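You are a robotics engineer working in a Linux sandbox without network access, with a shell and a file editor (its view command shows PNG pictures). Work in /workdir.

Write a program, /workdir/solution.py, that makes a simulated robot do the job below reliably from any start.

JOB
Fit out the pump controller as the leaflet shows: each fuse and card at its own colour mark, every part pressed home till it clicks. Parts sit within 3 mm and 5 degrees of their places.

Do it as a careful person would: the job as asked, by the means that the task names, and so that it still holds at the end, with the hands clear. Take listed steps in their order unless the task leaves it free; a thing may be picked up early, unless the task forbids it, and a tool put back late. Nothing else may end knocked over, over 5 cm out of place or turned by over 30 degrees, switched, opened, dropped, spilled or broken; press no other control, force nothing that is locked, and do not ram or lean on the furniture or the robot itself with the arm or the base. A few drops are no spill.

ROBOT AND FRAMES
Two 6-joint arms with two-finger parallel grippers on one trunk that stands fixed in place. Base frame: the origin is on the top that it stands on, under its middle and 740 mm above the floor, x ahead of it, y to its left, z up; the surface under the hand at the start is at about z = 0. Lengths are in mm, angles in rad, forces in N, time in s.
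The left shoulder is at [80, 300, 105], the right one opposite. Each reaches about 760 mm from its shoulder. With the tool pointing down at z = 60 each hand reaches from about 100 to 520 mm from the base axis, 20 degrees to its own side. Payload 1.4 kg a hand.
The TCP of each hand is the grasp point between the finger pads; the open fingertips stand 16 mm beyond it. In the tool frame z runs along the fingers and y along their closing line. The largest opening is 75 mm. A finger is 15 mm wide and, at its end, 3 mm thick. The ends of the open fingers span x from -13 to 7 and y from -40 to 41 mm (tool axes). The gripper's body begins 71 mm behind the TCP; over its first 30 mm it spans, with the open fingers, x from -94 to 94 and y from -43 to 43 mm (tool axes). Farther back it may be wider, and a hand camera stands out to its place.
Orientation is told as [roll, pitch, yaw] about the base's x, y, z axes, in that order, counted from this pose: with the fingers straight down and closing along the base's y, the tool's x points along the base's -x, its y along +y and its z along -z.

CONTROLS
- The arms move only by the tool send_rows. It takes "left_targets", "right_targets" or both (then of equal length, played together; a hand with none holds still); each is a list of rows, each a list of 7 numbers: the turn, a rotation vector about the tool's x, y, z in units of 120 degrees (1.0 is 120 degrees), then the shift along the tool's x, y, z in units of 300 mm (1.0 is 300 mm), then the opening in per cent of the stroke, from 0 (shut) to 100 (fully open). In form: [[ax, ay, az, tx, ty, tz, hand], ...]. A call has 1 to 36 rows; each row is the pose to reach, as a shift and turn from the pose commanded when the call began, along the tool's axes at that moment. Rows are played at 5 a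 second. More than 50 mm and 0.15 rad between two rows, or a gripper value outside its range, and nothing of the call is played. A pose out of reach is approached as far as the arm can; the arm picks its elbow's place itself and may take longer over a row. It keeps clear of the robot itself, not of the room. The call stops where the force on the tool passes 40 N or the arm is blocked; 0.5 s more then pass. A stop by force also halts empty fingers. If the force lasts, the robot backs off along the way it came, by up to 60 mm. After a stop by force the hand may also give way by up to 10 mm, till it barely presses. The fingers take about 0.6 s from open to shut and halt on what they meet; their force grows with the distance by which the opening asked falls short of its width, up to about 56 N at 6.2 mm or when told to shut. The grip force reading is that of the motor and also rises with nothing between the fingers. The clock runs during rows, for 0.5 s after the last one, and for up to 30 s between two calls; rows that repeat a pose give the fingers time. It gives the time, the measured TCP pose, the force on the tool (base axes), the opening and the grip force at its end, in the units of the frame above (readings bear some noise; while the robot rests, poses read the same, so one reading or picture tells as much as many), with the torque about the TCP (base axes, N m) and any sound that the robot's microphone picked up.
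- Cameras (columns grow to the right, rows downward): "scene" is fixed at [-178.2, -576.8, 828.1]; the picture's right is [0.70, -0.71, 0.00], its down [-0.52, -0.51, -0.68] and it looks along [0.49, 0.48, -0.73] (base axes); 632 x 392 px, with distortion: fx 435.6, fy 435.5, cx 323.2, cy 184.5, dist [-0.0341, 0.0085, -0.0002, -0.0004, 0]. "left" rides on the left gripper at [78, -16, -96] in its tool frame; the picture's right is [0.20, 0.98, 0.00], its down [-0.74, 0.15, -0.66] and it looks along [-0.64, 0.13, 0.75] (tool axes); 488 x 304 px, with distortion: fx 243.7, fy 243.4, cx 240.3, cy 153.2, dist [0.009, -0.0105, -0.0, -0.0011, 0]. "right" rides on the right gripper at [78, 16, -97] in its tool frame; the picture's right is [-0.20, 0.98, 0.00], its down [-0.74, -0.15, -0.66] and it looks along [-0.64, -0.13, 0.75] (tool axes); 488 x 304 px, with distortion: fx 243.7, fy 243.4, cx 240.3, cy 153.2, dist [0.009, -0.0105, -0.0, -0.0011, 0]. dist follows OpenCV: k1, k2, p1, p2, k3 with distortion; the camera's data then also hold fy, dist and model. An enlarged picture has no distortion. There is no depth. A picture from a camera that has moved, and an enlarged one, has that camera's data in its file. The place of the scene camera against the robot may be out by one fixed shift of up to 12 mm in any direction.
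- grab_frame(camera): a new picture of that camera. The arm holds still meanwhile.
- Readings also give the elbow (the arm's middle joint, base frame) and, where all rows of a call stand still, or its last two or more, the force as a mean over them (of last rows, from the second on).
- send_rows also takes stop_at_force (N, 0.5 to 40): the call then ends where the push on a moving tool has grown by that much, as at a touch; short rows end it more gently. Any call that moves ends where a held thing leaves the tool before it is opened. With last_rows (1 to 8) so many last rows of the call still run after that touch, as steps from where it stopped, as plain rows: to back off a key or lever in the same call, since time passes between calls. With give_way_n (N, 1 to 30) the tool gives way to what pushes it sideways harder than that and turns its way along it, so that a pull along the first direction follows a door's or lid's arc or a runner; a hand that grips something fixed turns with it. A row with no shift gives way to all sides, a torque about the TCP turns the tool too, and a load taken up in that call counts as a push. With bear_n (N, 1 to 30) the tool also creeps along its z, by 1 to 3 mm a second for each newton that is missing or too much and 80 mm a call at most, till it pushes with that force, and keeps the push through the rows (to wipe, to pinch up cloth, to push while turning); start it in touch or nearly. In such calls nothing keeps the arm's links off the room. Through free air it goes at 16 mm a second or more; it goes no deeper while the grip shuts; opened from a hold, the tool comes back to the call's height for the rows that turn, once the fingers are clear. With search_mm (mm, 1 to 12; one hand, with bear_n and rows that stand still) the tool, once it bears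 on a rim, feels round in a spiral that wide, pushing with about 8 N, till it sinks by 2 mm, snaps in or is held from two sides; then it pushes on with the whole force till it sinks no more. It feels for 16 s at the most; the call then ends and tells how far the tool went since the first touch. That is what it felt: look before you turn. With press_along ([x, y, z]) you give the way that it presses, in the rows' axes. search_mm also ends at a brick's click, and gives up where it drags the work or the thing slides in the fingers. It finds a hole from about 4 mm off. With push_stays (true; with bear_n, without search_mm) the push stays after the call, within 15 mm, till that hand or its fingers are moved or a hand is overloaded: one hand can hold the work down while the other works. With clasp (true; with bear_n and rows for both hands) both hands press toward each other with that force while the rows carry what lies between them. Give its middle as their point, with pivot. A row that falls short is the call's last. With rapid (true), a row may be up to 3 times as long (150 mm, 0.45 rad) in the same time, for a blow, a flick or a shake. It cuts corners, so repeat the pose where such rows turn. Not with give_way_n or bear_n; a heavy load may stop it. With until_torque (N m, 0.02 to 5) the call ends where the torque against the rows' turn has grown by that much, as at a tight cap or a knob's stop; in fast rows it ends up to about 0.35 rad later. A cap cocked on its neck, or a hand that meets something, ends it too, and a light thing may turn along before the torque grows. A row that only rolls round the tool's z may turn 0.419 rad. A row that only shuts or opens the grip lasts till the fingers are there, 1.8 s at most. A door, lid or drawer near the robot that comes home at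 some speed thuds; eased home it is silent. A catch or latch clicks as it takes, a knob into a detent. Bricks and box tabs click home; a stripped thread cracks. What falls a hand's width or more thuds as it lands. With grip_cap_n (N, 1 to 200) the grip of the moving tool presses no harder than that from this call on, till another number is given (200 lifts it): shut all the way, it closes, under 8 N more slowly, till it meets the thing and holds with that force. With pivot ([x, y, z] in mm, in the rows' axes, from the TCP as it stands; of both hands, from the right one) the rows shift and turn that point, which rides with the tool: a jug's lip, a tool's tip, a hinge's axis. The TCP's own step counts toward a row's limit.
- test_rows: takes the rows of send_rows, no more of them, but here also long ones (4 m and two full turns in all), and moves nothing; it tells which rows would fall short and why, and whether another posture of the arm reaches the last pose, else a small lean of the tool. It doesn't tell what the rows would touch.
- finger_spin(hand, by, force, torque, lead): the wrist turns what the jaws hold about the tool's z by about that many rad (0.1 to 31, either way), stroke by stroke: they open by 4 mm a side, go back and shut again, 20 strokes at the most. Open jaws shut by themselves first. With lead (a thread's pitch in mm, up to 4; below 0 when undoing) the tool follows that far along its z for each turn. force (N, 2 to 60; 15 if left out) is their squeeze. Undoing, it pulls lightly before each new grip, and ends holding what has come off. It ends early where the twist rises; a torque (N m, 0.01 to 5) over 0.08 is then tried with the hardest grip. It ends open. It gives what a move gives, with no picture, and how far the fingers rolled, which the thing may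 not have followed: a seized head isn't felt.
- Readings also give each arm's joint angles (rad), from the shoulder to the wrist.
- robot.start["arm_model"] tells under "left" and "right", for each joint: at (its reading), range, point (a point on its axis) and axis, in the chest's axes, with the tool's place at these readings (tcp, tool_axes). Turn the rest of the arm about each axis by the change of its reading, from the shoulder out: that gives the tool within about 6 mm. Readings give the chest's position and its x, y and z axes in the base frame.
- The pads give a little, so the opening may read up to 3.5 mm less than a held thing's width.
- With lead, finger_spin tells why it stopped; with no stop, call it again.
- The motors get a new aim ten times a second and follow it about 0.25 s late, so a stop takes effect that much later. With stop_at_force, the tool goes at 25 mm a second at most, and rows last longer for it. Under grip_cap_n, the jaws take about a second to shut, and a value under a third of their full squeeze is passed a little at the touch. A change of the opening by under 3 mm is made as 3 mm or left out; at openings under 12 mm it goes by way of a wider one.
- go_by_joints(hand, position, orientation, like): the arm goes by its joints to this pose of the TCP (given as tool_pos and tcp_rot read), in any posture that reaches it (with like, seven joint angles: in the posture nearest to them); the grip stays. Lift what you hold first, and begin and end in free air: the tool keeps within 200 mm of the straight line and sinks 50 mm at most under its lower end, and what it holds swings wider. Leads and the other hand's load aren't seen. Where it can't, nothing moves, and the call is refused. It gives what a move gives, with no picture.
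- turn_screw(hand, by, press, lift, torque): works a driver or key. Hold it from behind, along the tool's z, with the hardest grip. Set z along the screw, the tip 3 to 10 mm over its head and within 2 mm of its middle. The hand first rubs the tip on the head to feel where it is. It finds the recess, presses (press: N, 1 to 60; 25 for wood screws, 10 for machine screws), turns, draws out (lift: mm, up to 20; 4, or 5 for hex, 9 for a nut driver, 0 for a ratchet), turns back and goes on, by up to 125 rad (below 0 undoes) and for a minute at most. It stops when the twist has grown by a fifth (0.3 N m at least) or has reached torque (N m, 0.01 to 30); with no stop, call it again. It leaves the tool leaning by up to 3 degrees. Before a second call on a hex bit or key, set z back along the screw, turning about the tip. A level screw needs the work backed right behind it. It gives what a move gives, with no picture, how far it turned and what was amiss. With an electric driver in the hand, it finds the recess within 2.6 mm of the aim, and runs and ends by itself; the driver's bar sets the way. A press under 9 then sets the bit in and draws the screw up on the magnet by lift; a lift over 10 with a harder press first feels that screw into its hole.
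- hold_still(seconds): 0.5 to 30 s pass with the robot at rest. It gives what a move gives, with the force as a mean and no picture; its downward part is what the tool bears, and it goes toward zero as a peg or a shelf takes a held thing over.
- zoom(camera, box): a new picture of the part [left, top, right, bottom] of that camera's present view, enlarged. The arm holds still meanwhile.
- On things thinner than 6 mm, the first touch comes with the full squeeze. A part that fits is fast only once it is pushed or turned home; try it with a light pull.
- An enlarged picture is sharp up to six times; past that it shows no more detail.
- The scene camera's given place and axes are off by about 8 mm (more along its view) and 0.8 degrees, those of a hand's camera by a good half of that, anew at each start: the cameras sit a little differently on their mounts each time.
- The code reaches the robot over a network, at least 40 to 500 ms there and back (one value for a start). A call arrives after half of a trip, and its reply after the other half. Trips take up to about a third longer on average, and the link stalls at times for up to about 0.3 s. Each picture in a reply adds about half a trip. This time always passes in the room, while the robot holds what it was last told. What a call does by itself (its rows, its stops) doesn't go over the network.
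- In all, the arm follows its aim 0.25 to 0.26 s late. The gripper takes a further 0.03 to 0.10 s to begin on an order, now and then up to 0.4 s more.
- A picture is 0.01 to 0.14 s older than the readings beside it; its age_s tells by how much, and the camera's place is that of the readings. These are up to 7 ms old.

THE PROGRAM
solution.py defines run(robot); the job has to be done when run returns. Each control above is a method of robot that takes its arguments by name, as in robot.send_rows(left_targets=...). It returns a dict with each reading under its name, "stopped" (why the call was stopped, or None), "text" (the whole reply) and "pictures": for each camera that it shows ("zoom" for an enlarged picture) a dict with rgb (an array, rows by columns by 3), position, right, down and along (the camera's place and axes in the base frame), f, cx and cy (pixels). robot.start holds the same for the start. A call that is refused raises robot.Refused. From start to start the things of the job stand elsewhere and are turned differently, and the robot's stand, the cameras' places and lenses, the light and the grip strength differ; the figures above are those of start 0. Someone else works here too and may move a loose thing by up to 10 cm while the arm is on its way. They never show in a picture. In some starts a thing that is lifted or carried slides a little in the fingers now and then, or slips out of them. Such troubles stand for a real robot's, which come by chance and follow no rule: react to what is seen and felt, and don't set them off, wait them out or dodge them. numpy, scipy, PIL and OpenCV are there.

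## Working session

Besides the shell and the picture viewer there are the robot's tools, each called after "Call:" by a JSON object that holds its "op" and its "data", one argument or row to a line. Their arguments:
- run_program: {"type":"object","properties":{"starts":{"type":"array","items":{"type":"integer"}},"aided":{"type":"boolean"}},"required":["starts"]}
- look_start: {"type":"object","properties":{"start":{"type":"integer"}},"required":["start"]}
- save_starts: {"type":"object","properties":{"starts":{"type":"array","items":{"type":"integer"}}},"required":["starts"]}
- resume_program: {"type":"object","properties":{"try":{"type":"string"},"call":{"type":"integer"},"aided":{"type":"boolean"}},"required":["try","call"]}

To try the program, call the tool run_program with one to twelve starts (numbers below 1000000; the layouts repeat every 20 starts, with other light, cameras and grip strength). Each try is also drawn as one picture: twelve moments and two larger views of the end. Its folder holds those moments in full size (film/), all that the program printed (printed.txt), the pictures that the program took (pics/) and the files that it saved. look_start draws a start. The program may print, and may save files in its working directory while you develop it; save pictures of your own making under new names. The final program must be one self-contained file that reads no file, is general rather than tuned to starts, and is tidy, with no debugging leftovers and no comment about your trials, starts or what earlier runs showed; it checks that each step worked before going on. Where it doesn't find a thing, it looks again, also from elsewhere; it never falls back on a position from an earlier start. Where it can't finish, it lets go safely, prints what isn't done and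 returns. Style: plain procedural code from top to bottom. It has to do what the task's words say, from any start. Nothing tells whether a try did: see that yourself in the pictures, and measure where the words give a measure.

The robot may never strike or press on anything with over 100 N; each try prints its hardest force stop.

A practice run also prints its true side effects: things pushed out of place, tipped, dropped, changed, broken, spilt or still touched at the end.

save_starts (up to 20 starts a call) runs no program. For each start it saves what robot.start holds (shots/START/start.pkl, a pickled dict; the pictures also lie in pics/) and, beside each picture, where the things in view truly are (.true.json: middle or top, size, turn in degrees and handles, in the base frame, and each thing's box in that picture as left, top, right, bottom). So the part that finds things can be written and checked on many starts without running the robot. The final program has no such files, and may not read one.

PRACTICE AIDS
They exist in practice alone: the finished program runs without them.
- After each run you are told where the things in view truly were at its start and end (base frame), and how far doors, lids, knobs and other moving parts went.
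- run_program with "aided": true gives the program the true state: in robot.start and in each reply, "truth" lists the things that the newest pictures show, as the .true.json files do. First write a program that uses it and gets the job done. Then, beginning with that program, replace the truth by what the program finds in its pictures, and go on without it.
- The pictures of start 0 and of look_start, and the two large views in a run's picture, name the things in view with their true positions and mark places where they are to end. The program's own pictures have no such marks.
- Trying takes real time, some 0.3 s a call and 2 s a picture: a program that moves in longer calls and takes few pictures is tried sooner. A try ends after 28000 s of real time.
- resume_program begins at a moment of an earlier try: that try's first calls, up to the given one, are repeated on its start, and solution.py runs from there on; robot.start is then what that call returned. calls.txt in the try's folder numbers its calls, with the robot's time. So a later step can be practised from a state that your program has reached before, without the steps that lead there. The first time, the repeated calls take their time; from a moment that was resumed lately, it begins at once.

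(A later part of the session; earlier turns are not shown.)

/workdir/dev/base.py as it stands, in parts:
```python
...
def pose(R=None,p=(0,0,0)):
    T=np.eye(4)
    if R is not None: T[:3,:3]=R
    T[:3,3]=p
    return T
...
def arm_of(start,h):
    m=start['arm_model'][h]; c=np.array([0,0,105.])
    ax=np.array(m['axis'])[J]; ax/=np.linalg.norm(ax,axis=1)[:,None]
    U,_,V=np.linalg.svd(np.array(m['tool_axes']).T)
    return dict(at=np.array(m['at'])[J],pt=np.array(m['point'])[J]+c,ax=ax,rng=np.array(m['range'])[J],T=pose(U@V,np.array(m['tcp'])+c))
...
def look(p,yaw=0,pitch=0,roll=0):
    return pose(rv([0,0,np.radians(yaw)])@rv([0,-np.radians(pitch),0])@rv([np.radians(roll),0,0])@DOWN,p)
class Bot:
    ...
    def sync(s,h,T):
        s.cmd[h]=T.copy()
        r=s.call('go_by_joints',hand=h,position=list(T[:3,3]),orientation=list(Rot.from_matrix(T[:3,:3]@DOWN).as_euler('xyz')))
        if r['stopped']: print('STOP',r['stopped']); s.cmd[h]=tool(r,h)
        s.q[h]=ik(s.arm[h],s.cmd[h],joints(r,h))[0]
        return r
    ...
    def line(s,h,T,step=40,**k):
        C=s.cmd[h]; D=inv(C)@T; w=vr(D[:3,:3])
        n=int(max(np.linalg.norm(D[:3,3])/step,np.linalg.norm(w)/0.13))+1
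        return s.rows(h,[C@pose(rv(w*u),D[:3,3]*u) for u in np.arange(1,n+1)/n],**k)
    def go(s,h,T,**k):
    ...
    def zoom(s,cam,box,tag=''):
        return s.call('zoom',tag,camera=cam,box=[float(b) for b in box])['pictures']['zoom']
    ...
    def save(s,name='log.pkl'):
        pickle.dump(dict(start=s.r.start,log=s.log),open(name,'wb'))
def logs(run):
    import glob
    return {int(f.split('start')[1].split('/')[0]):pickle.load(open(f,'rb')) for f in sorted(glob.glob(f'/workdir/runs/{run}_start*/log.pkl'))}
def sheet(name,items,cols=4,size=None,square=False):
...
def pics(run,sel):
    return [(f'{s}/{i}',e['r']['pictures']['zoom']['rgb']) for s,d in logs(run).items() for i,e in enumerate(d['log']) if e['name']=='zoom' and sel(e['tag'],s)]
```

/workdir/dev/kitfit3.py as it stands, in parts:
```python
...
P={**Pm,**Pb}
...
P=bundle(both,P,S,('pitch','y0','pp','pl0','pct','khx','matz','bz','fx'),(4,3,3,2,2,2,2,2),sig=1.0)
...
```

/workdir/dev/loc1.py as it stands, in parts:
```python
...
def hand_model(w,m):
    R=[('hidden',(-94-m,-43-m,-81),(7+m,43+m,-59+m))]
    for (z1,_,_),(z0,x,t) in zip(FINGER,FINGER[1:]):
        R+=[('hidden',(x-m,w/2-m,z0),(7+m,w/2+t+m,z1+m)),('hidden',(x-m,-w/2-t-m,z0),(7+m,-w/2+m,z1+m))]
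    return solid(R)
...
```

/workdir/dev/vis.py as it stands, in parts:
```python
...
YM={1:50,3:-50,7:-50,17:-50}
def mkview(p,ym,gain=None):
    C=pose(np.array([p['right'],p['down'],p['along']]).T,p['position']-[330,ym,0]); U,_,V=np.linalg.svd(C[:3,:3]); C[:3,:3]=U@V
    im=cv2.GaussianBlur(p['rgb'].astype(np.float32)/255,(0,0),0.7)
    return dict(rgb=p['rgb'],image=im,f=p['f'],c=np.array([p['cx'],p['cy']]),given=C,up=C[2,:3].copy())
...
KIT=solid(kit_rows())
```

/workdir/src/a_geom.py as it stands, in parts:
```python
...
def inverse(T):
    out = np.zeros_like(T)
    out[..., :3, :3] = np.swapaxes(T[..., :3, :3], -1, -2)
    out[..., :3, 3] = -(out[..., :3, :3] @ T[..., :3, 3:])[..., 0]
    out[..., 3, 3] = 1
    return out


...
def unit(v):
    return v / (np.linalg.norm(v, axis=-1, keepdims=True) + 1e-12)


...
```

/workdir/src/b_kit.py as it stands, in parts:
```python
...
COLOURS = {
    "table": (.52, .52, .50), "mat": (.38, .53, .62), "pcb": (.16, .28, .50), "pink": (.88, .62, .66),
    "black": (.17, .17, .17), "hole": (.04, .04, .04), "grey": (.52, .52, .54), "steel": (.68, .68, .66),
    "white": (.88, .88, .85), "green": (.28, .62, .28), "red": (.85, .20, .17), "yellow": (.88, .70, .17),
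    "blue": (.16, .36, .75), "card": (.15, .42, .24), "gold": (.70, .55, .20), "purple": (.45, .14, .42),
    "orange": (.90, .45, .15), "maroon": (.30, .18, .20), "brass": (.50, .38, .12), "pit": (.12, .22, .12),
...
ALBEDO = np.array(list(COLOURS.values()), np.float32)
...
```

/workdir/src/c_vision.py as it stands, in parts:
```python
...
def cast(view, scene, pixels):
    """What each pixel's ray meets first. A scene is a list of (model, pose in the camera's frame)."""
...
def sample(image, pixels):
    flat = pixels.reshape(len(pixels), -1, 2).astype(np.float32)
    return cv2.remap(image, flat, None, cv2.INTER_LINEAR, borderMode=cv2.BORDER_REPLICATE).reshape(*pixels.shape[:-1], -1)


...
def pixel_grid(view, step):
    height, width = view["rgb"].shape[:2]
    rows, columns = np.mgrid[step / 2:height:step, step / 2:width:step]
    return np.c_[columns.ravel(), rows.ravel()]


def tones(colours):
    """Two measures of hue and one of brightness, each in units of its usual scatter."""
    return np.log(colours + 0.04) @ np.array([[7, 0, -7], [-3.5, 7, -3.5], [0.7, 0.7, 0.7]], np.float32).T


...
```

View /workdir/v/a.png

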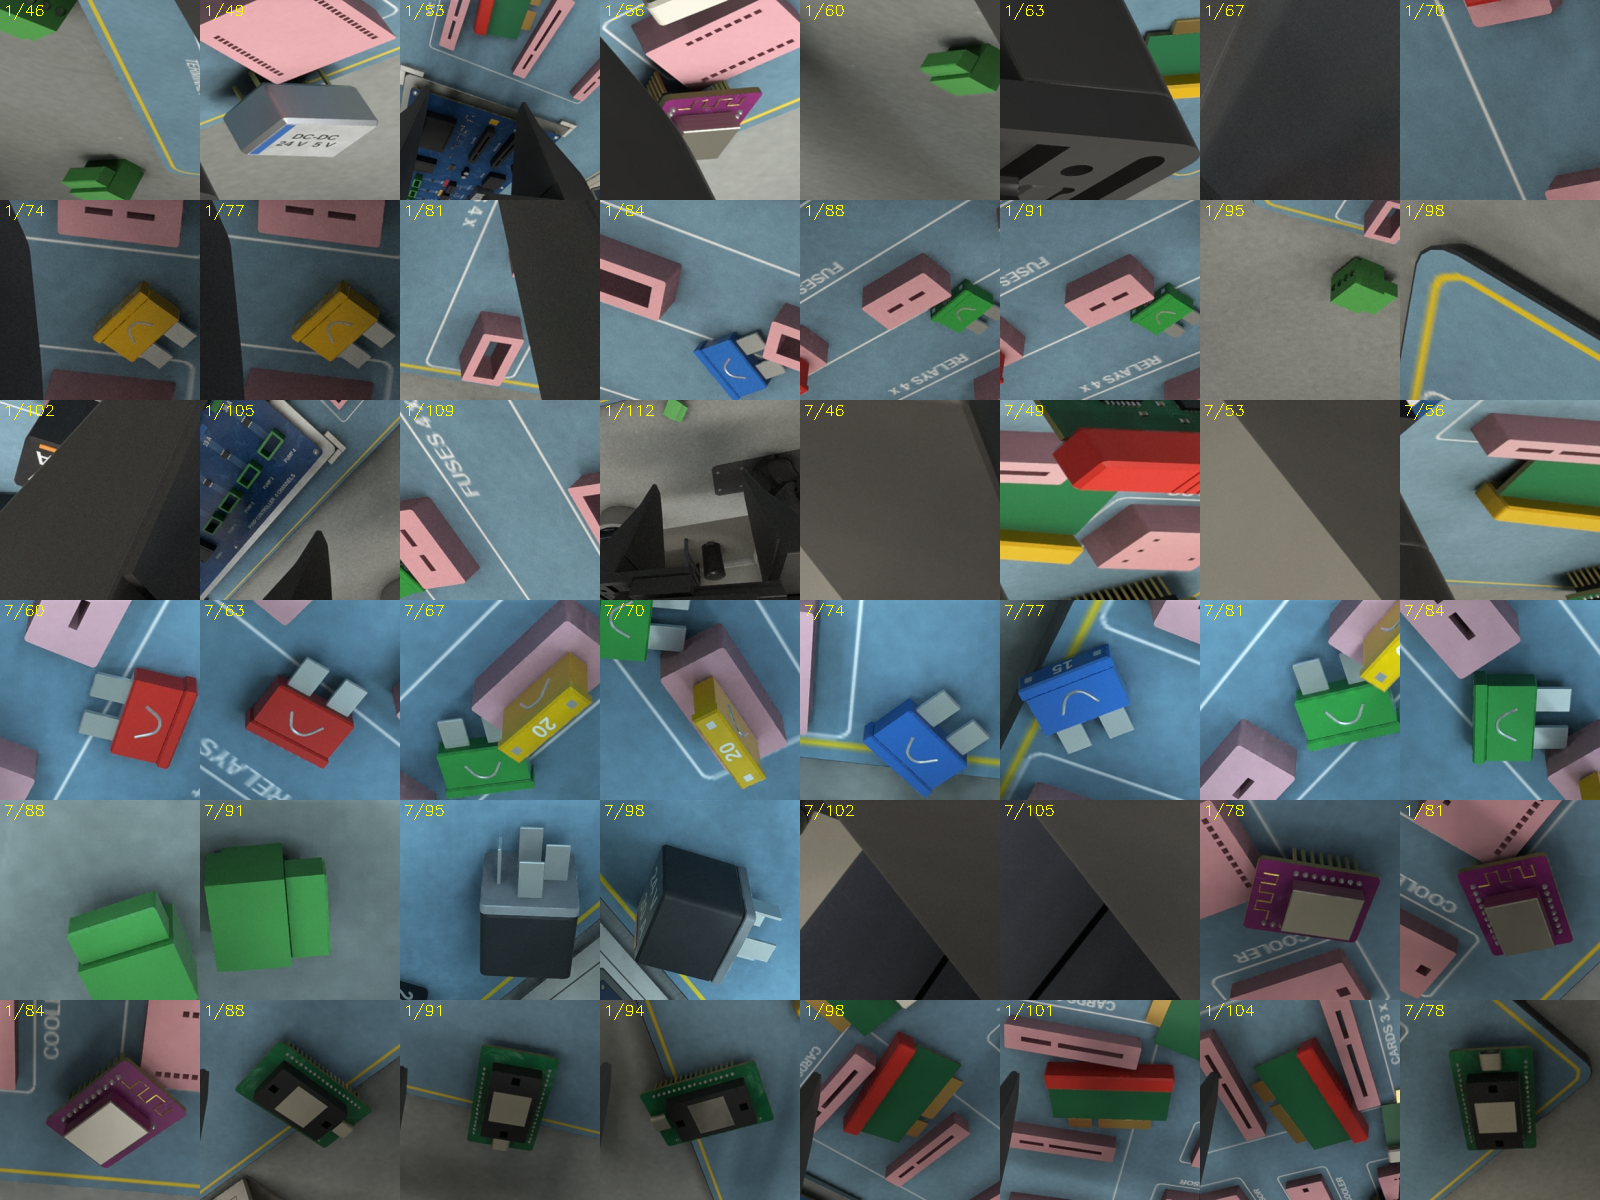

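View /workdir/v/b.png

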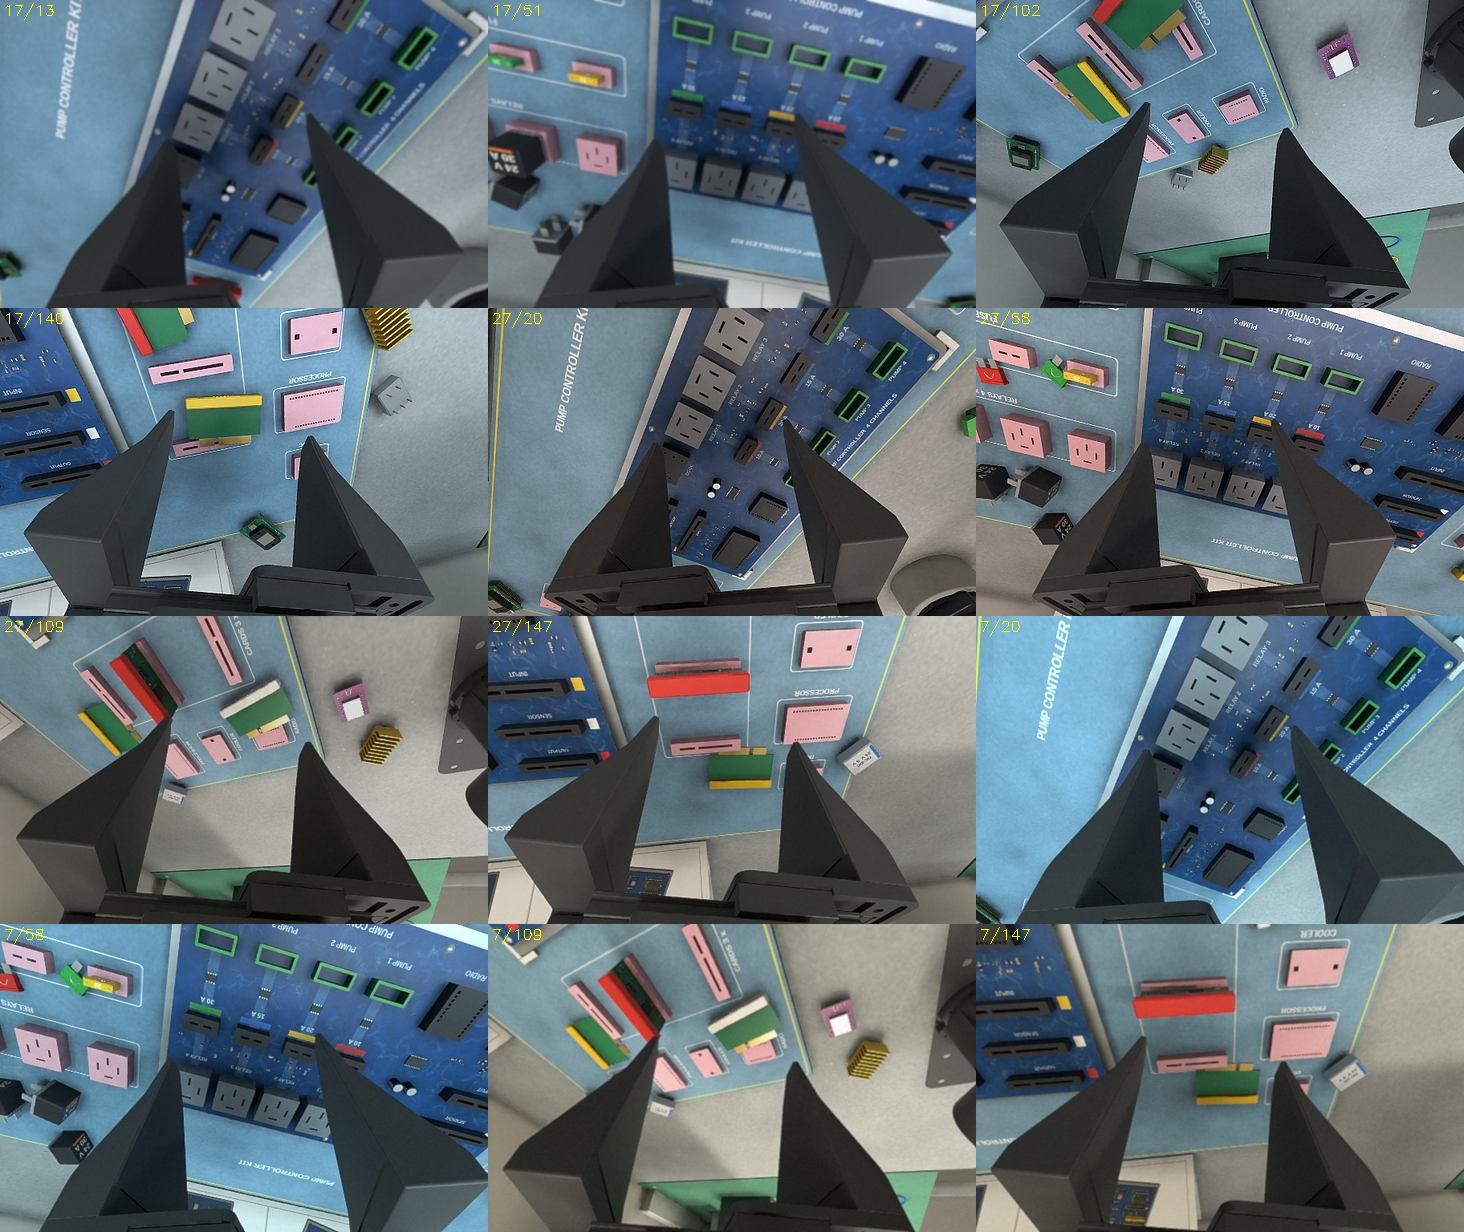

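```bash
cd /workdir; cat > solution.py <<'E'
import sys; sys.path.insert(0,'/workdir/dev')
from base import *
def fr(z,y,P,back):
    z=np.array(z,float); z/=np.linalg.norm(z); y=np.array(y,float); y-=z*(z@y); y/=np.linalg.norm(y)
    return pose(np.array([np.cross(y,z),y,z]).T,np.array(P)-z*back)
def run(robot):
    b=Bot(robot); P=[230,0,190]
    for h,p in (('left',[250,250,150]),('right',[250,-330,150])): b.sync(h,b.cmd[h]); b.go(h,look(p))
    for tag,(zr,yr),(zl,yl) in (('90',((0,1,-1),(-1,0,0)),((0,-1,-1),(0,1,-1))),('180',((.2,1,-.1),(-1,0,0)),((-.2,-1,.1),(1,0,1.5))),('180same',((.2,1,-.1),(-1,0,0)),((-.2,-1,.1),(1,0,0)))):
        print('==',tag)
        if b.go('right',fr(zr,yr,P,14),opening=28) is None or b.go('left',fr(zl,yl,P,90),opening=22) is None: continue
        for back in (60,45,35,28,22,17,12,8):
            T=fr(zl,yl,P,back)
            if back in(22,8): print(robot.test_rows(left_targets=[[0,0,0,0,0,12/300,22]])['text'][:300])
            r=b.line('left',T); print(back,np.round(np.array(r['left_tool_pos'])-T[:3,3],1),r['left_contact_force'],r['right_contact_force'],r['right_tool_pos'])
            if back in(28,17,8): b.zoom('left',[60,30,420,254],tag); b.zoom('right',[60,30,420,254],tag)
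            if r['stopped']: break
        print(r['text'][:500])
        b.line('left',fr(zl,yl,P,90)); b.line('right',fr(zr,yr,P,80))
    b.save()
E
```

```text
(no output)
```

Call:
{"op": "run_program", "data": {
  "starts": [7],
  "aided": true
}}

```text
start 7: the program ran to its end; ended at 24 s after 26 calls; force stops 0; side effects: none; picture: runs/009_start7/film.png
truly, at the start (base frame, mm): converter module middle [419.0, 322.0, 18.0], turned -46.0 degrees; wireless module middle [175.0, 263.0, 8.0], turned -174.0 degrees; processor module middle [512.0, 297.0, 17.0], turned -45.0 degrees; red blade fuse middle [345.0, -322.0, 11.0], turned 100.0 degrees; yellow blade fuse middle [325.0, -242.0, 20.0], turned -90.0 degrees; blue blade fuse middle [356.0, -424.0, 11.0], turned -42.0 degrees; green blade fuse middle [330.0, -267.0, 11.0], turned 53.0 degrees; terminal plug middle [159.0, -178.0, 7.0], turned -29.0 degrees; terminal plug middle [224.0, -317.0, 15.0], turned -89.0 degrees; terminal plug middle [373.0, -482.0, 7.0], turned 21.0 degrees; terminal plug middle [316.0, -500.0, 7.0], turned 160.0 degrees; cube relay middle [511.0, -209.0, 21.0], turned 155.0 degrees; cube relay middle [446.0, -297.0, 21.0], turned -142.0 degrees; cube relay middle [511.0, -290.0, 21.0], turned -122.0 degrees; cube relay middle [464.0, -343.0, 21.0], turned 82.0 degrees; red output card middle [331.0, 172.0, 32.0], turned -90.0 degrees
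truly, at the end (base frame, mm): converter module middle [419.0, 322.0, 18.0], turned -46.0 degrees; wireless module middle [175.0, 263.0, 8.0], turned -174.0 degrees; processor module middle [512.0, 297.0, 17.0], turned -45.0 degrees; finned cooler middle [156.0, 321.0, 11.0], turned 60.0 degrees; red blade fuse middle [345.0, -322.0, 11.0], turned 100.0 degrees; blue blade fuse middle [356.0, -424.0, 11.0], turned -42.0 degrees; terminal plug middle [159.0, -178.0, 7.0], turned -29.0 degrees; terminal plug middle [373.0, -482.0, 7.0], turned 21.0 degrees; terminal plug middle [316.0, -500.0, 7.0], turned 160.0 degrees; cube relay middle [511.0, -209.0, 21.0], turned 155.0 degrees; cube relay middle [446.0, -297.0, 21.0], turned -142.0 degrees; cube relay middle [511.0, -290.0, 21.0], turned -122.0 degrees; cube relay middle [464.0, -343.0, 21.0], turned 82.0 degrees; red output card middle [331.0, 172.0, 32.0], turned -90.0 degrees; white sensor card middle [258.0, 240.0, 16.0], turned 11.0 degrees; yellow input card middle [427.0, 205.0, 12.0], turned 85.0 degrees
== 90
60 [-0.8  0.7  1.2] [-0.2, 0.3, 1.7] [0.0, -0.2, -1.4] [230.5, -10.7, 198.2]
45 [-1.4  1.1  0.9] [1.3, 1.3, 2.0] [0.4, -0.1, -0.4] [230.6, -10.8, 198.2]
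35 [-1.3  0.6  0.5] [1.0, 0.2, 0.0] [0.3, -0.6, -0.7] [230.5, -10.7, 198.2]
28 [-0.4  0.3  0.1] [0.4, 1.0, 1.0] [-0.3, -0.3, -1.8] [230.5, -10.7, 198.2]
every row is in reach
22 [-1.   0.7  0.7] [-1.9, 2.9, -1.0] [-0.4, -0.5, -0.8] [230.5, -10.7, 198.3]
17 [-0.8  0.5  1.2] [2.5, -1.4, 1.5] [-0.8, 0.2, -0.2] [230.5, -10.8, 198.2]
12 [-1.7  2.2  3.1] [1.0, 1.1, 3.0] [0.1, -1.0, -0.7] [229.4, -12.2, 197.5]
every row is in reach
8 [-2.6  2.2  3.2] [3.9, 1.2, 2.5] [2.0, 1.8, 2.7] [228.4, -14.8, 195.1]
time_s: 18.5
left_tool_pos: [227.4, 7.9, 198.9]
left_tcp_rot: [-0.785, 0.007, -0.003]
left_contact_force: [3.9, 1.2, 2.5]
left_torque: [-0.04, 0.06, -0.08]
left_width: 16.9
left_gripper_force: 0.1
left_joint angles: [0.688, -0.136, 0.0, 1.899, 0.819, 0.986, 0.859]
left_elbow: [47.9, 310.0, 366.9]
right_tool_pos: [228.4, -14.8, 195.1]
right_tcp_rot: [0.017, -0.759, 1.55]
right_contact_force: [2.0, 1.8, 2.7]
right_torque: [-0.07, 0.03, 0.02]
right_width: 21.3
right_gripper_force: 0.1
right_joint a
== 180
unreachable left [247.56620131  87.83100657 181.21689934] [ 0.22  0.31  2.77 -2.89  0.1   0.39]
== 180same
unreachable left [247.56620131  87.83100657 181.21689934] [ 0.2   0.31  2.58 -2.82  0.1   1.48]
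```

```bash
cd /workdir/dev; python -c "
from base import *
sheet('../v/a.png',pics('009',lambda t,s:True),2)
import pickle
d=logs('009')[7]
for h in('left','right'):
    a=arm_of(d['start'],h); np.set_printoptions(precision=3,suppress=True); print(a)
print(d['start']['arm_model'].keys(), d['start']['arm_model']['left'].keys(), d['start'].keys())
"
```

```text
{'at': array([0.006, 0.45 , 1.33 , 1.386, 1.566, 0.006]), 'pt': array([[ 60. , 300. ,  64.1],
       [ 80. , 299.9, 105. ],
       [194.7, 299.2, 342.8],
       [446.8, 297.7, 350.7],
       [484.5, 297.5, 275.7],
       [444.2, 297.5, 241.4]]), 'ax': array([[ 0.   ,  0.   , -1.   ],
       [ 0.006,  1.   ,  0.   ],
       [ 0.006,  1.   ,  0.   ],
       [ 0.006,  1.   ,  0.   ],
       [ 1.   , -0.006, -0.024],
       [ 0.024,  0.004,  1.   ]]), 'rng': array([[-2.583,  3.019],
       [-1.536,  2.059],
       [ 0.035,  3.054],
       [-1.536,  1.536],
       [ 0.035,  3.107],
       [-2.059,  2.059]]), 'T': array([[ -1.   ,  -0.   ,  -0.024, 397.   ],
       [ -0.   ,   1.   ,  -0.004, 297.   ],
       [  0.024,  -0.004,  -1.   , 111.5  ],
       [  0.   ,   0.   ,   0.   ,   1.   ]])}
{'at': array([0.006, 0.461, 1.286, 1.424, 1.569, 0.007]), 'pt': array([[  60. , -300. ,   64.1],
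       [  80. , -299.9,  105. ],
       [ 197.4, -299.2,  341.5],
       [ 449.1, -297.7,  357.8],
       [ 486.5, -297.5,  282.7],
       [ 446. , -297.6,  248.5]]), 'ax': array([[ 0.   ,  0.   ,  1.   ],
       [-0.006,  1.   ,  0.   ],
       [-0.006,  1.   ,  0.   ],
       [-0.006,  1.   ,  0.   ],
       [-1.   , -0.006,  0.028],
       [-0.028,  0.002, -1.   ]]), 'rng': array([[-2.583,  3.019],
       [-1.536,  2.059],
       [ 0.035,  3.054],
       [-1.536,  1.536],
       [ 0.035,  3.107],
       [-2.059,  2.059]]), 'T': array([[  -1.   ,    0.002,   -0.028,  398.3  ],
       [   0.002,    1.   ,    0.002, -297.3  ],
       [   0.029,    0.002,   -1.   ,  118.8  ],
       [   0.   ,    0.   ,    0.   ,    1.   ]])}
dict_keys(['left', 'right']) dict_keys(['at', 'range', 'point', 'axis', 'slides', 'tcp', 'tool_axes']) dict_keys(['stopped', 'text', 'time_s', 'left_tool_pos', 'left_tcp_rot', 'left_contact_force', 'left_torque', 'left_width', 'left_gripper_force', 'left_joint angles', 'left_elbow', 'right_tool_pos', 'right_tcp_rot', 'right_contact_force', 'right_torque', 'right_width', 'right_gripper_force', 'right_joint angles', 'right_elbow', 'chest position', 'chest axes', 'truth', 'pictures', 'arm_model'])
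```

View /workdir/v/a.png

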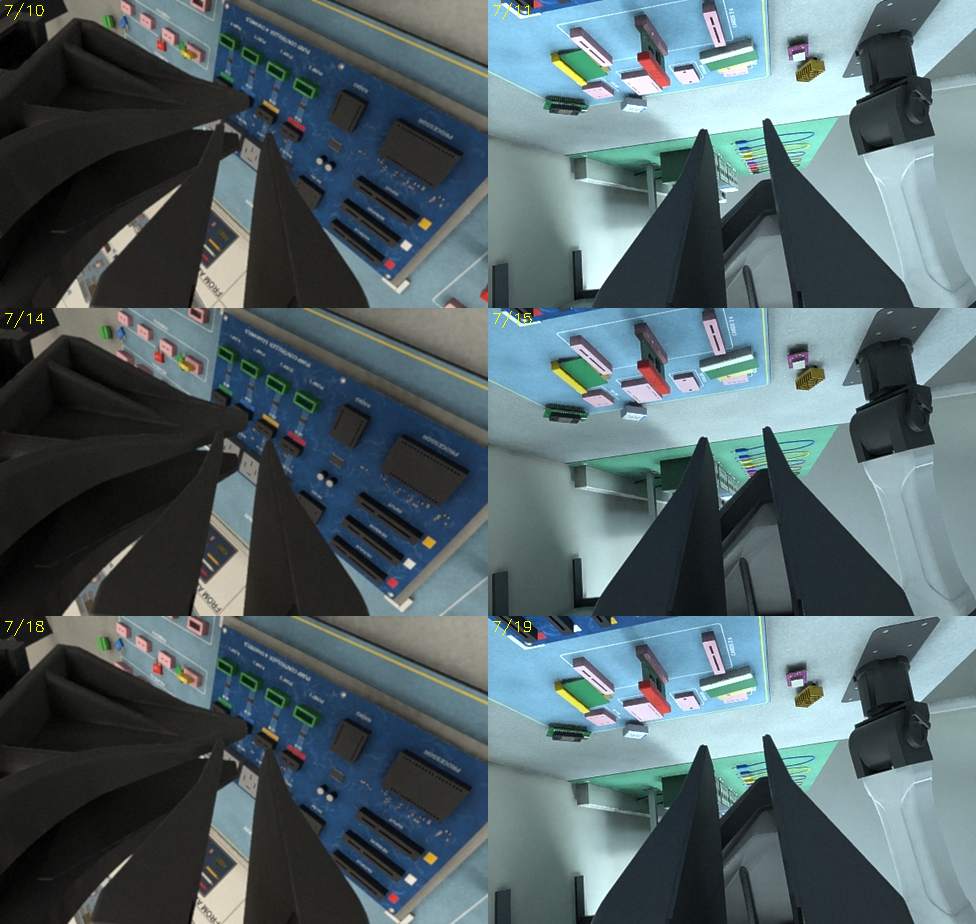

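```bash
cd /workdir
cd dev; python -c "
import json,glob,pickle,numpy as np,collections,cv2
rows=[]
for s in range(20):
    d=pickle.load(open(f'../shots/{s}/start.pkl','rb')); seen={}
    for f in glob.glob(f'../shots/{s}/pics/*.true.json'):
        for t in json.load(open(f))['things']: seen[(t['name'],tuple(t['centre']))]=t
    other=[(k[0],k[1]) for k in seen if not any(w in k[0] for w in('module','cooler','fuse','plug','relay','card'))]
    print(s,len(seen),d['left_tool_pos'],d['right_tool_pos'],np.round(d['pictures']['scene']['position']),other)
    rows+=[(s,t) for t in seen.values()]
im=np.full((700,1500,3),255,np.uint8); col=dict(module=(200,0,200),cooler=(0,140,200),fuse=(0,0,255),plug=(0,200,0),relay=(0,0,0),card=(255,100,0))
for s,t in rows:
    x,y,z=t['centre']
    for k,c in col.items():
        if k in t['name']: cv2.circle(im,(int(650-y),int(690-x)),4,c,-1)
for y in(-300,300):
    for r in(40,150,450): cv2.circle(im,(650-y,630),r,(128,128,128))
cv2.imwrite('../v/a.png',im)
for k in ('converter','wireless','processor','cooler','fuse','plug','relay','card'):
    print(k,sorted(collections.Counter(int(round(t['tilt']/5)*5) for s,t in rows if k in t['name']).items()))
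"
```

```text
0 16 [399.2, 296.8, 117.4] [246.9, -488.9, 119.3] [-178. -577.  828.] []
1 16 [396.8, 297.1, 112.5] [398.4, -297.9, 119.3] [  48.  106. 1053.] []
2 16 [397.6, 296.7, 115.8] [395.9, -297.8, 123.0] [-371.  873.  958.] []
3 16 [397.8, 297.0, 114.5] [397.5, -297.4, 121.8] [-11. 567. 746.] []
4 16 [238.9, 461.0, 122.7] [187.0, -628.3, 120.5] [-102.  376. 1016.] []
5 16 [396.6, 297.3, 113.7] [398.1, -297.4, 120.5] [-476.  650.  992.] []
6 16 [398.5, 297.3, 114.0] [399.2, -296.9, 126.3] [ -86.  -87. 1046.] []
7 16 [396.9, 297.0, 111.5] [398.2, -297.2, 118.7] [ -69.   90. 1063.] []
8 16 [397.6, 297.8, 113.9] [397.7, -297.3, 120.7] [-161.  778.  924.] []
9 16 [386.2, 222.4, 139.5] [398.2, -297.5, 125.0] [-186.  678. 1063.] []
10 16 [398.4, 297.0, 112.6] [398.0, -296.8, 119.1] [  5. 472. 903.] []
11 16 [387.8, 220.2, 124.2] [209.4, -517.9, 120.6] [ -36.  700. 1078.] []
12 16 [398.5, 296.9, 104.4] [233.4, -499.4, 119.4] [-122.  472.  835.] []
13 16 [398.2, 297.1, 119.2] [395.9, -297.1, 122.6] [-108.  476.  915.] []
14 16 [236.1, 460.3, 118.2] [187.3, -627.5, 120.4] [-79. 523. 923.] []
15 16 [397.7, 297.1, 112.9] [398.1, -296.9, 119.5] [-80. 356. 910.] []
16 16 [395.1, 297.0, 115.1] [397.4, -297.3, 120.7] [-486.  657.  944.] []
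17 16 [397.9, 297.2, 107.2] [398.8, -296.8, 118.9] [-113.    5. 1013.] []
18 16 [298.4, 242.8, 127.0] [170.7, -537.1, 120.8] [ 100. -278. 1054.] []
19 16 [397.0, 296.9, 114.1] [397.5, -297.0, 121.1] [-110.  704. 1172.] []
converter [(0, 15), (5, 1), (10, 1), (90, 2), (180, 1)]
wireless [(0, 15), (25, 2)]
processor [(0, 16), (5, 2), (15, 1), (20, 1)]
cooler [(0, 11), (15, 2), (25, 1), (30, 2), (90, 3)]
fuse [(0, 7), (60, 1), (90, 67), (110, 1)]
plug [(40, 1), (50, 2), (60, 2), (90, 66), (95, 1), (100, 1), (110, 1), (180, 1)]
relay [(0, 17), (90, 62), (95, 1)]
card [(0, 4), (70, 1), (75, 1), (80, 6), (90, 1)]
```

View /workdir/v/a.png

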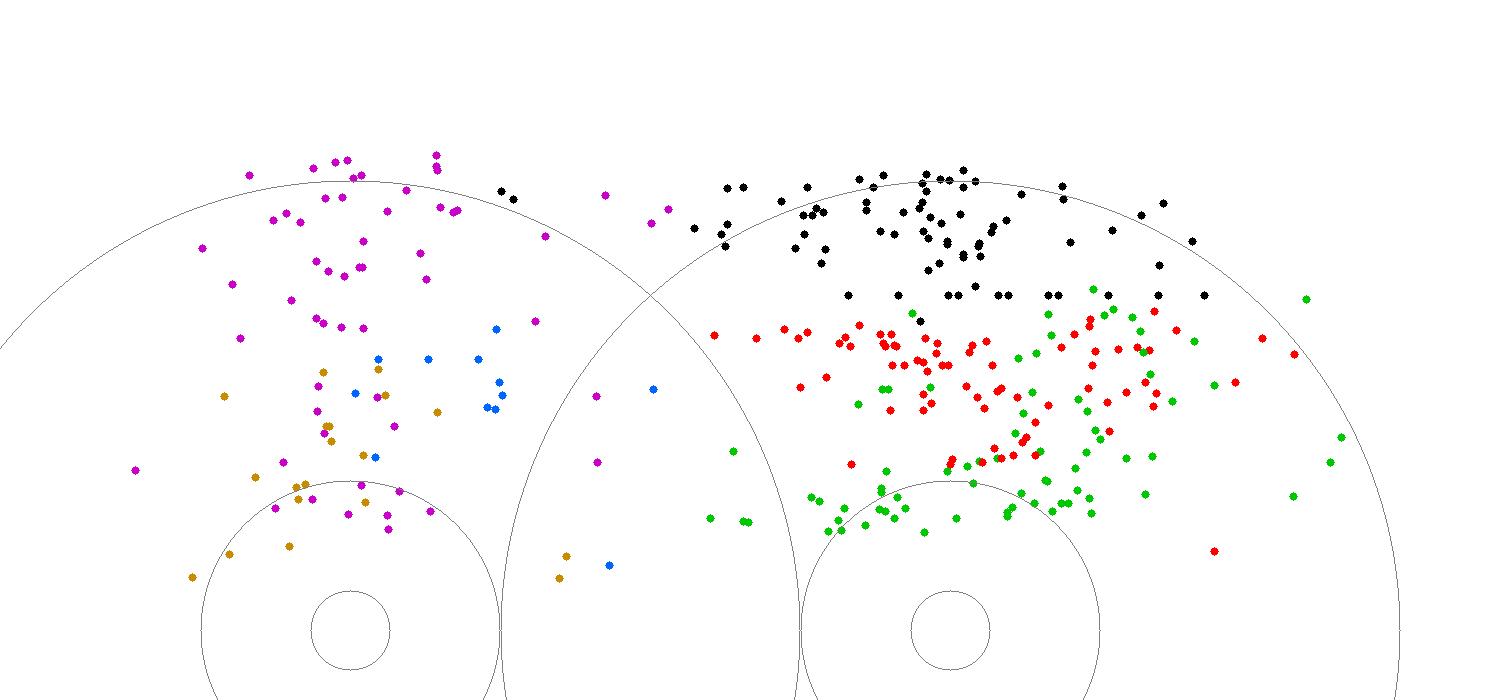

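```bash
cd /workdir/dev; python -c "
from base import *
it=[(s,pickle.load(open(f'../shots/{s}/start.pkl','rb'))['pictures']['scene']['rgb']) for s in(1,6,7,17,18,4,12,2,16)]
sheet('../v/a.png',it,3)
"
```

```text
(no output)
```

View /workdir/v/a.png

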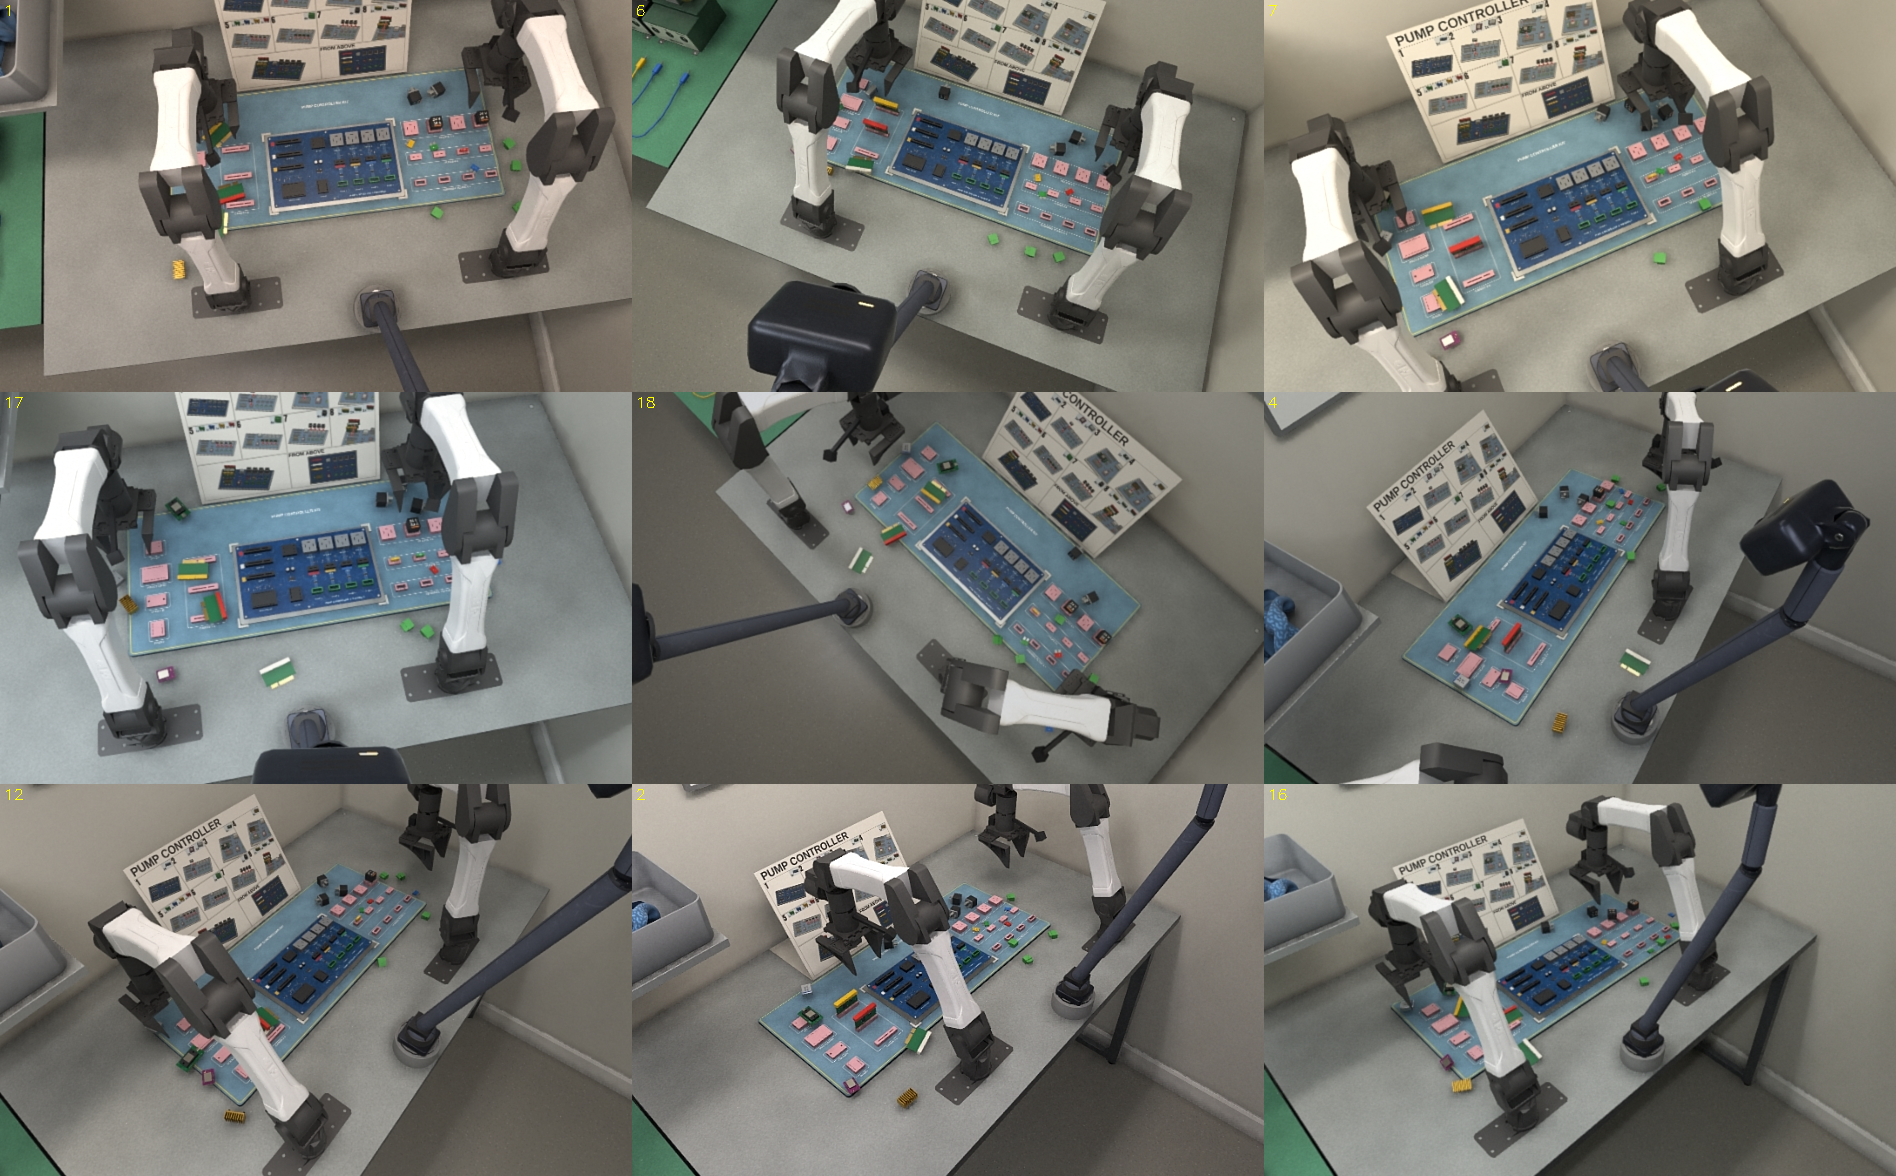

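```bash
cd /workdir/dev; python -c "
from vis import *
YM.update({4:-250,2:100,16:-50,18:-150,6:50})
S={s:pickle.load(open(f'../shots/{s}/start.pkl','rb'))['pictures']['scene'] for s in YM if s<20}
def ray(s,u,v):
    p=S[s]; K=np.array([[p['f'],0,p['cx']],[0,p.get('fy',p['f']),p['cy']],[0,0,1]]); x=cv2.undistortPoints(np.array([[[u,v]]],float),K,np.array(p['dist']))[0,0]
    return np.array(p['position'])-[330,YM[s],0],unit(np.array([p['right'],p['down'],p['along']]).T@np.r_[x,1])
def tri(n,obs):
    R=[ray(*o) for o in obs]; A=sum(np.eye(3)-np.outer(d,d) for o,d in R); b=sum((np.eye(3)-np.outer(d,d))@o for o,d in R); P=np.linalg.solve(A,b)
    print(n,P,[round(np.linalg.norm(np.cross(P-o,d))) for o,d in R])
tri('shelf',[(1,57,106),(4,114,231),(2,99,157),(16,93,138)])
tri('bin rim',[(1,52,72),(4,85,205),(2,70,114),(16,66,102)])
tri('leaf TL',[(7,124,36),(4,101,116),(2,122,88),(16,128,76)])
tri('leaf TR',[(18,549,88),(4,218,19),(2,252,27),(16,258,34)])
tri('leaf BL',[(7,179,161),(17,201,111),(1,229,88),(18,351,67),(4,180,208)])
tri('leaf BR',[(1,408,67),(18,456,166),(6,441,112),(4,273,113)])
tri('table corner FL',[(1,45,374),(6,16,208),(18,85,100)])
print(S[1].keys())
it=[]
for s,(u,v) in ((4,(60,230)),(2,(60,140)),(16,(60,130)),(1,(60,70))): it.append((s,S[s]['rgb'][v-70:v+70,:140]))
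sheet('../v/a.png',it,4,(420,420))
"
```

```text
shelf [ 72.94 450.36 354.38] [4, 15, 22, 14]
bin rim [118.69 450.08 408.73] [25, 21, 27, 21]
leaf TL [355.95 233.79 282.84] [12, 13, 25, 22]
leaf TR [ 401.87 -220.24  240.86] [14, 11, 13, 22]
leaf BL [222.72 214.81  10.66] [16, 10, 15, 24, 6]
leaf BR [ 236.39 -219.19  -11.91] [14, 25, 20, 12]
table corner FL [-379.95  626.79   73.34] [20, 18, 9]
dict_keys(['position', 'right', 'down', 'along', 'f', 'cx', 'cy', 'fy', 'dist', 'model', 'age_s', 'rgb'])
```

View /workdir/v/a.png

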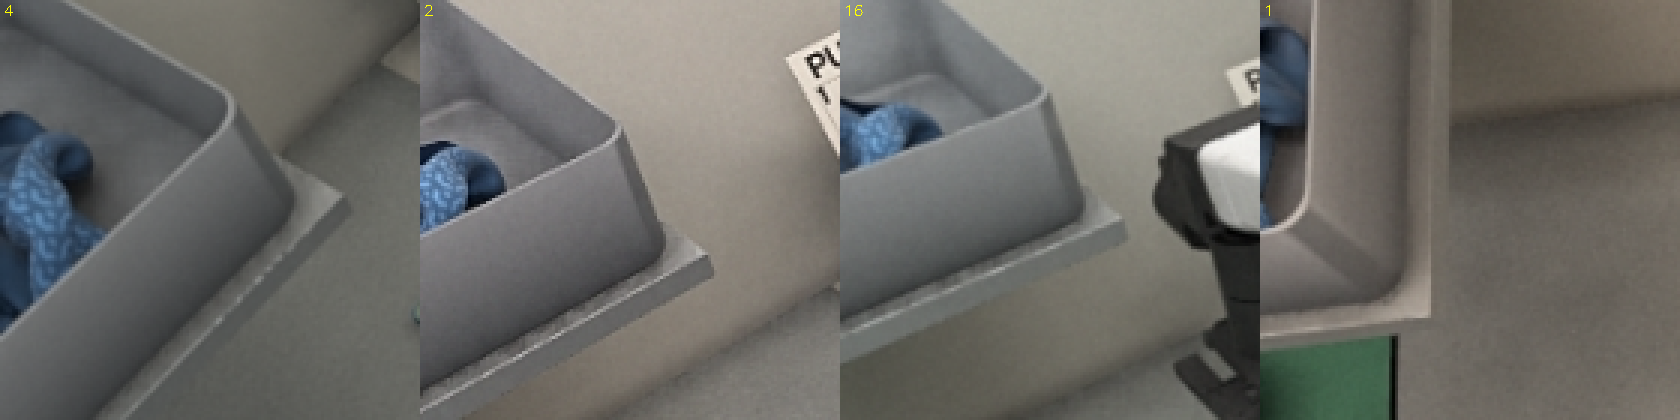

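```bash
cd /workdir/dev; cat kitfit3.py; cat > tone0.py <<'E'
from vis import *
from loc1 import hand_model
D=pickle.load(open('loc1.pkl','rb')); L=logs('008'); YM[27]=-50
names=list(COLOURS); acc={}
for x in D:
    if x['sup']<.45: continue
    v=mkview(L[x['s']]['log'][x['i']]['r']['pictures']['zoom'],YM[x['s']]); C=x['C']; v['up']=C[2,:3]
    px=pixel_grid(v,5); sc=[(KIT,inverse(C)),(hand_model(75,5),inverse(x['given'])@x['tool'])]
    h=cast(v,sc,px); rays=np.c_[(px-v['c'])/v['f'],np.ones(len(px))]@C[:3,:3].T; P=C[:3,3]-rays*(C[2,3]/rays[:,2])[:,None]
    ok=(rays[:,2]<0)&(P[:,0]>-210)&(P[:,0]<215)&(np.abs(P[:,1])<550)
    col=sample(v['image'],px[:,None])[:,0]; top=(h['normal']@v['up']>.9)|(h['thing']<0)
    m=ok&(h['colour']==1)
    if m.sum()<300: continue
    g=np.median(col[m],0)/ALBEDO[1]; acc.setdefault(('gain',x['s'],x['h']),[]).append(g[None])
    for k in range(len(names)-1):
        for t in(0,1):
            m=ok&(h['colour']==k)&(top==t)
            if m.sum(): acc.setdefault((names[k],t),[]).append(col[m]/g)
for k,a in acc.items():
    a=np.concatenate(a)
    if len(a)>30 or k[0]=='gain': t=tones(a); print(k,len(a),np.median(a,0),np.median(t,0),1.48*np.median(np.abs(t-np.median(t,0)),0))
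E
python tone0.py
```

```text
from bundle import *
Pb=pickle.load(open('board.pkl','rb'));Pm=pickle.load(open('mat.pkl','rb')); L={r:logs(r) for r in('005','006','007')}
Pm.update(bz=0,fl=5.8,matz=0,hz=17.8)
def lift(R,z): return [(c,np.add(a,(0,0,z)),np.add(b,(0,0,z))) for c,a,b in R]
P={**Pm,**Pb}
def both(p): return mat(p)+board(p)
S=[]
for l,s,Tm,Tb in pickle.load(open('kitfit2.pkl','rb')):
    if l:
        log=L[l['run']][l['s']]['log']; shots=[mkview(log[l['i']]['r']['pictures']['zoom'],YM[l['s']])]
        if log[l['i']-1]['tag'].startswith('near'): shots.append(mkview(log[l['i']-1]['r']['pictures']['zoom'],YM[l['s']]))
    else: shots=[mkview(e['r']['pictures']['zoom'],YM[s]) for e in L['007'][s]['log'] if e['tag']=='tile']
    S.append(dict(T=Tb if s or l['run']=='005' else Tm,shots=[(v,np.eye(4),[]) for v in shots],l=l,s=s))
del L
P.update(iz=21.2,jz=21.2,pl0=8)
P=bundle(both,P,S,('pitch','y0','pp','pl0','pct','khx','matz','bz','fx'),(4,3,3,2,2,2,2,2),sig=1.0)
pickle.dump((P,[(s['l'],s['s'],s['T'],s['sup']) for s in S]),open('kitfit3.pkl','wb'))
print([round(s['sup'],2) for s in S])
('gain', 17, 'right') 38 [1.   0.96 0.96] [ 0.26 -0.12  0.03] [0.04 0.02 0.15]
('table', 1) 117839 [0.54 0.61 0.63] [-0.93  0.26 -0.98] [0.14 0.05 0.31]
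('mat', 1) 345034 [0.38 0.53 0.62] [-3.26  0.54 -1.29] [0.16 0.07 0.28]
('pcb', 1) 103942 [0.16 0.28 0.43] [-5.89  0.17 -2.45] [1.72 0.25 0.48]
('pink', 1) 32779 [0.71 0.6  0.66] [ 0.48 -0.86 -0.76] [0.39 0.17 0.3 ]
('black', 0) 8954 [0.05 0.08 0.11] [-3.02 -0.05 -4.43] [1.59 0.18 0.76]
('black', 1) 16615 [0.18 0.21 0.23] [-1.11  0.07 -2.96] [0.28 0.07 0.44]
('hole', 1) 2382 [0.1  0.11 0.12] [-0.99  0.08 -3.95] [0.4  0.1  1.13]
('grey', 0) 3931 [0.16 0.2  0.25] [-2.48 -0.   -2.97] [0.81 0.09 0.49]
('grey', 1) 9780 [0.45 0.51 0.55] [-1.2   0.11 -1.29] [0.12 0.04 0.27]
('steel', 1) 20090 [0.43 0.49 0.51] [-0.94  0.23 -1.38] [0.3  0.08 0.72]
('white', 0) 755 [0.38 0.45 0.49] [-1.69  0.31 -1.55] [0.73 0.09 0.52]
('white', 1) 9698 [0.52 0.64 0.71] [-2.12  0.31 -0.88] [0.53 0.09 0.31]
('green', 0) 2356 [0.08 0.2  0.16] [-3.58  3.52 -3.62] [1.71 1.21 0.86]
('green', 1) 1838 [0.23 0.44 0.33] [-1.94  2.72 -2.12] [0.68 0.71 0.37]
('red', 1) 435 [0.48 0.22 0.26] [ 3.78 -3.   -2.28] [2.31 0.45 0.33]
('yellow', 1) 4789 [0.6  0.68 0.54] [ 0.63  1.19 -0.93] [1.34 0.43 0.3 ]
('blue', 1) 374 [0.21 0.37 0.61] [-6.57 -0.   -1.9 ] [1.22 0.25 0.27]
('pcb', 0) 889 [0.21 0.27 0.32] [-2.46  0.22 -2.51] [0.83 0.16 0.39]
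('pink', 0) 11915 [0.32 0.29 0.34] [-0.09 -0.9  -2.17] [0.71 0.27 0.41]
('steel', 0) 2692 [0.27 0.35 0.39] [-2.21  0.37 -2.06] [0.94 0.13 0.43]
('maroon', 1) 2213 [0.43 0.35 0.36] [ 0.78 -1.   -1.89] [0.62 0.41 0.87]
('yellow', 0) 39 [0.5  0.62 0.56] [-0.84  0.86 -1.08] [0.77 0.31 0.16]
('hole', 0) 32 [0.14 0.16 0.16] [-0.99  0.1  -3.44] [0.25 0.09 0.67]
('gain', 17, 'left') 38 [1.03 1.02 1.03] [-0.04 -0.03  0.13] [0.07 0.03 0.13]
('gain', 27, 'right') 36 [1.18 1.01 0.92] [ 1.65 -0.24  0.15] [0.04 0.03 0.1 ]
('gain', 27, 'left') 38 [1.15 1.02 0.93] [ 1.41 -0.13  0.14] [0.08 0.05 0.12]
('gain', 7, 'right') 37 [1.07 1.15 1.15] [-0.46  0.21  0.31] [0.08 0.04 0.17]
('gain', 7, 'left') 38 [1.16 1.01 0.89] [ 1.72 -0.06  0.11] [0.1  0.05 0.13]
```

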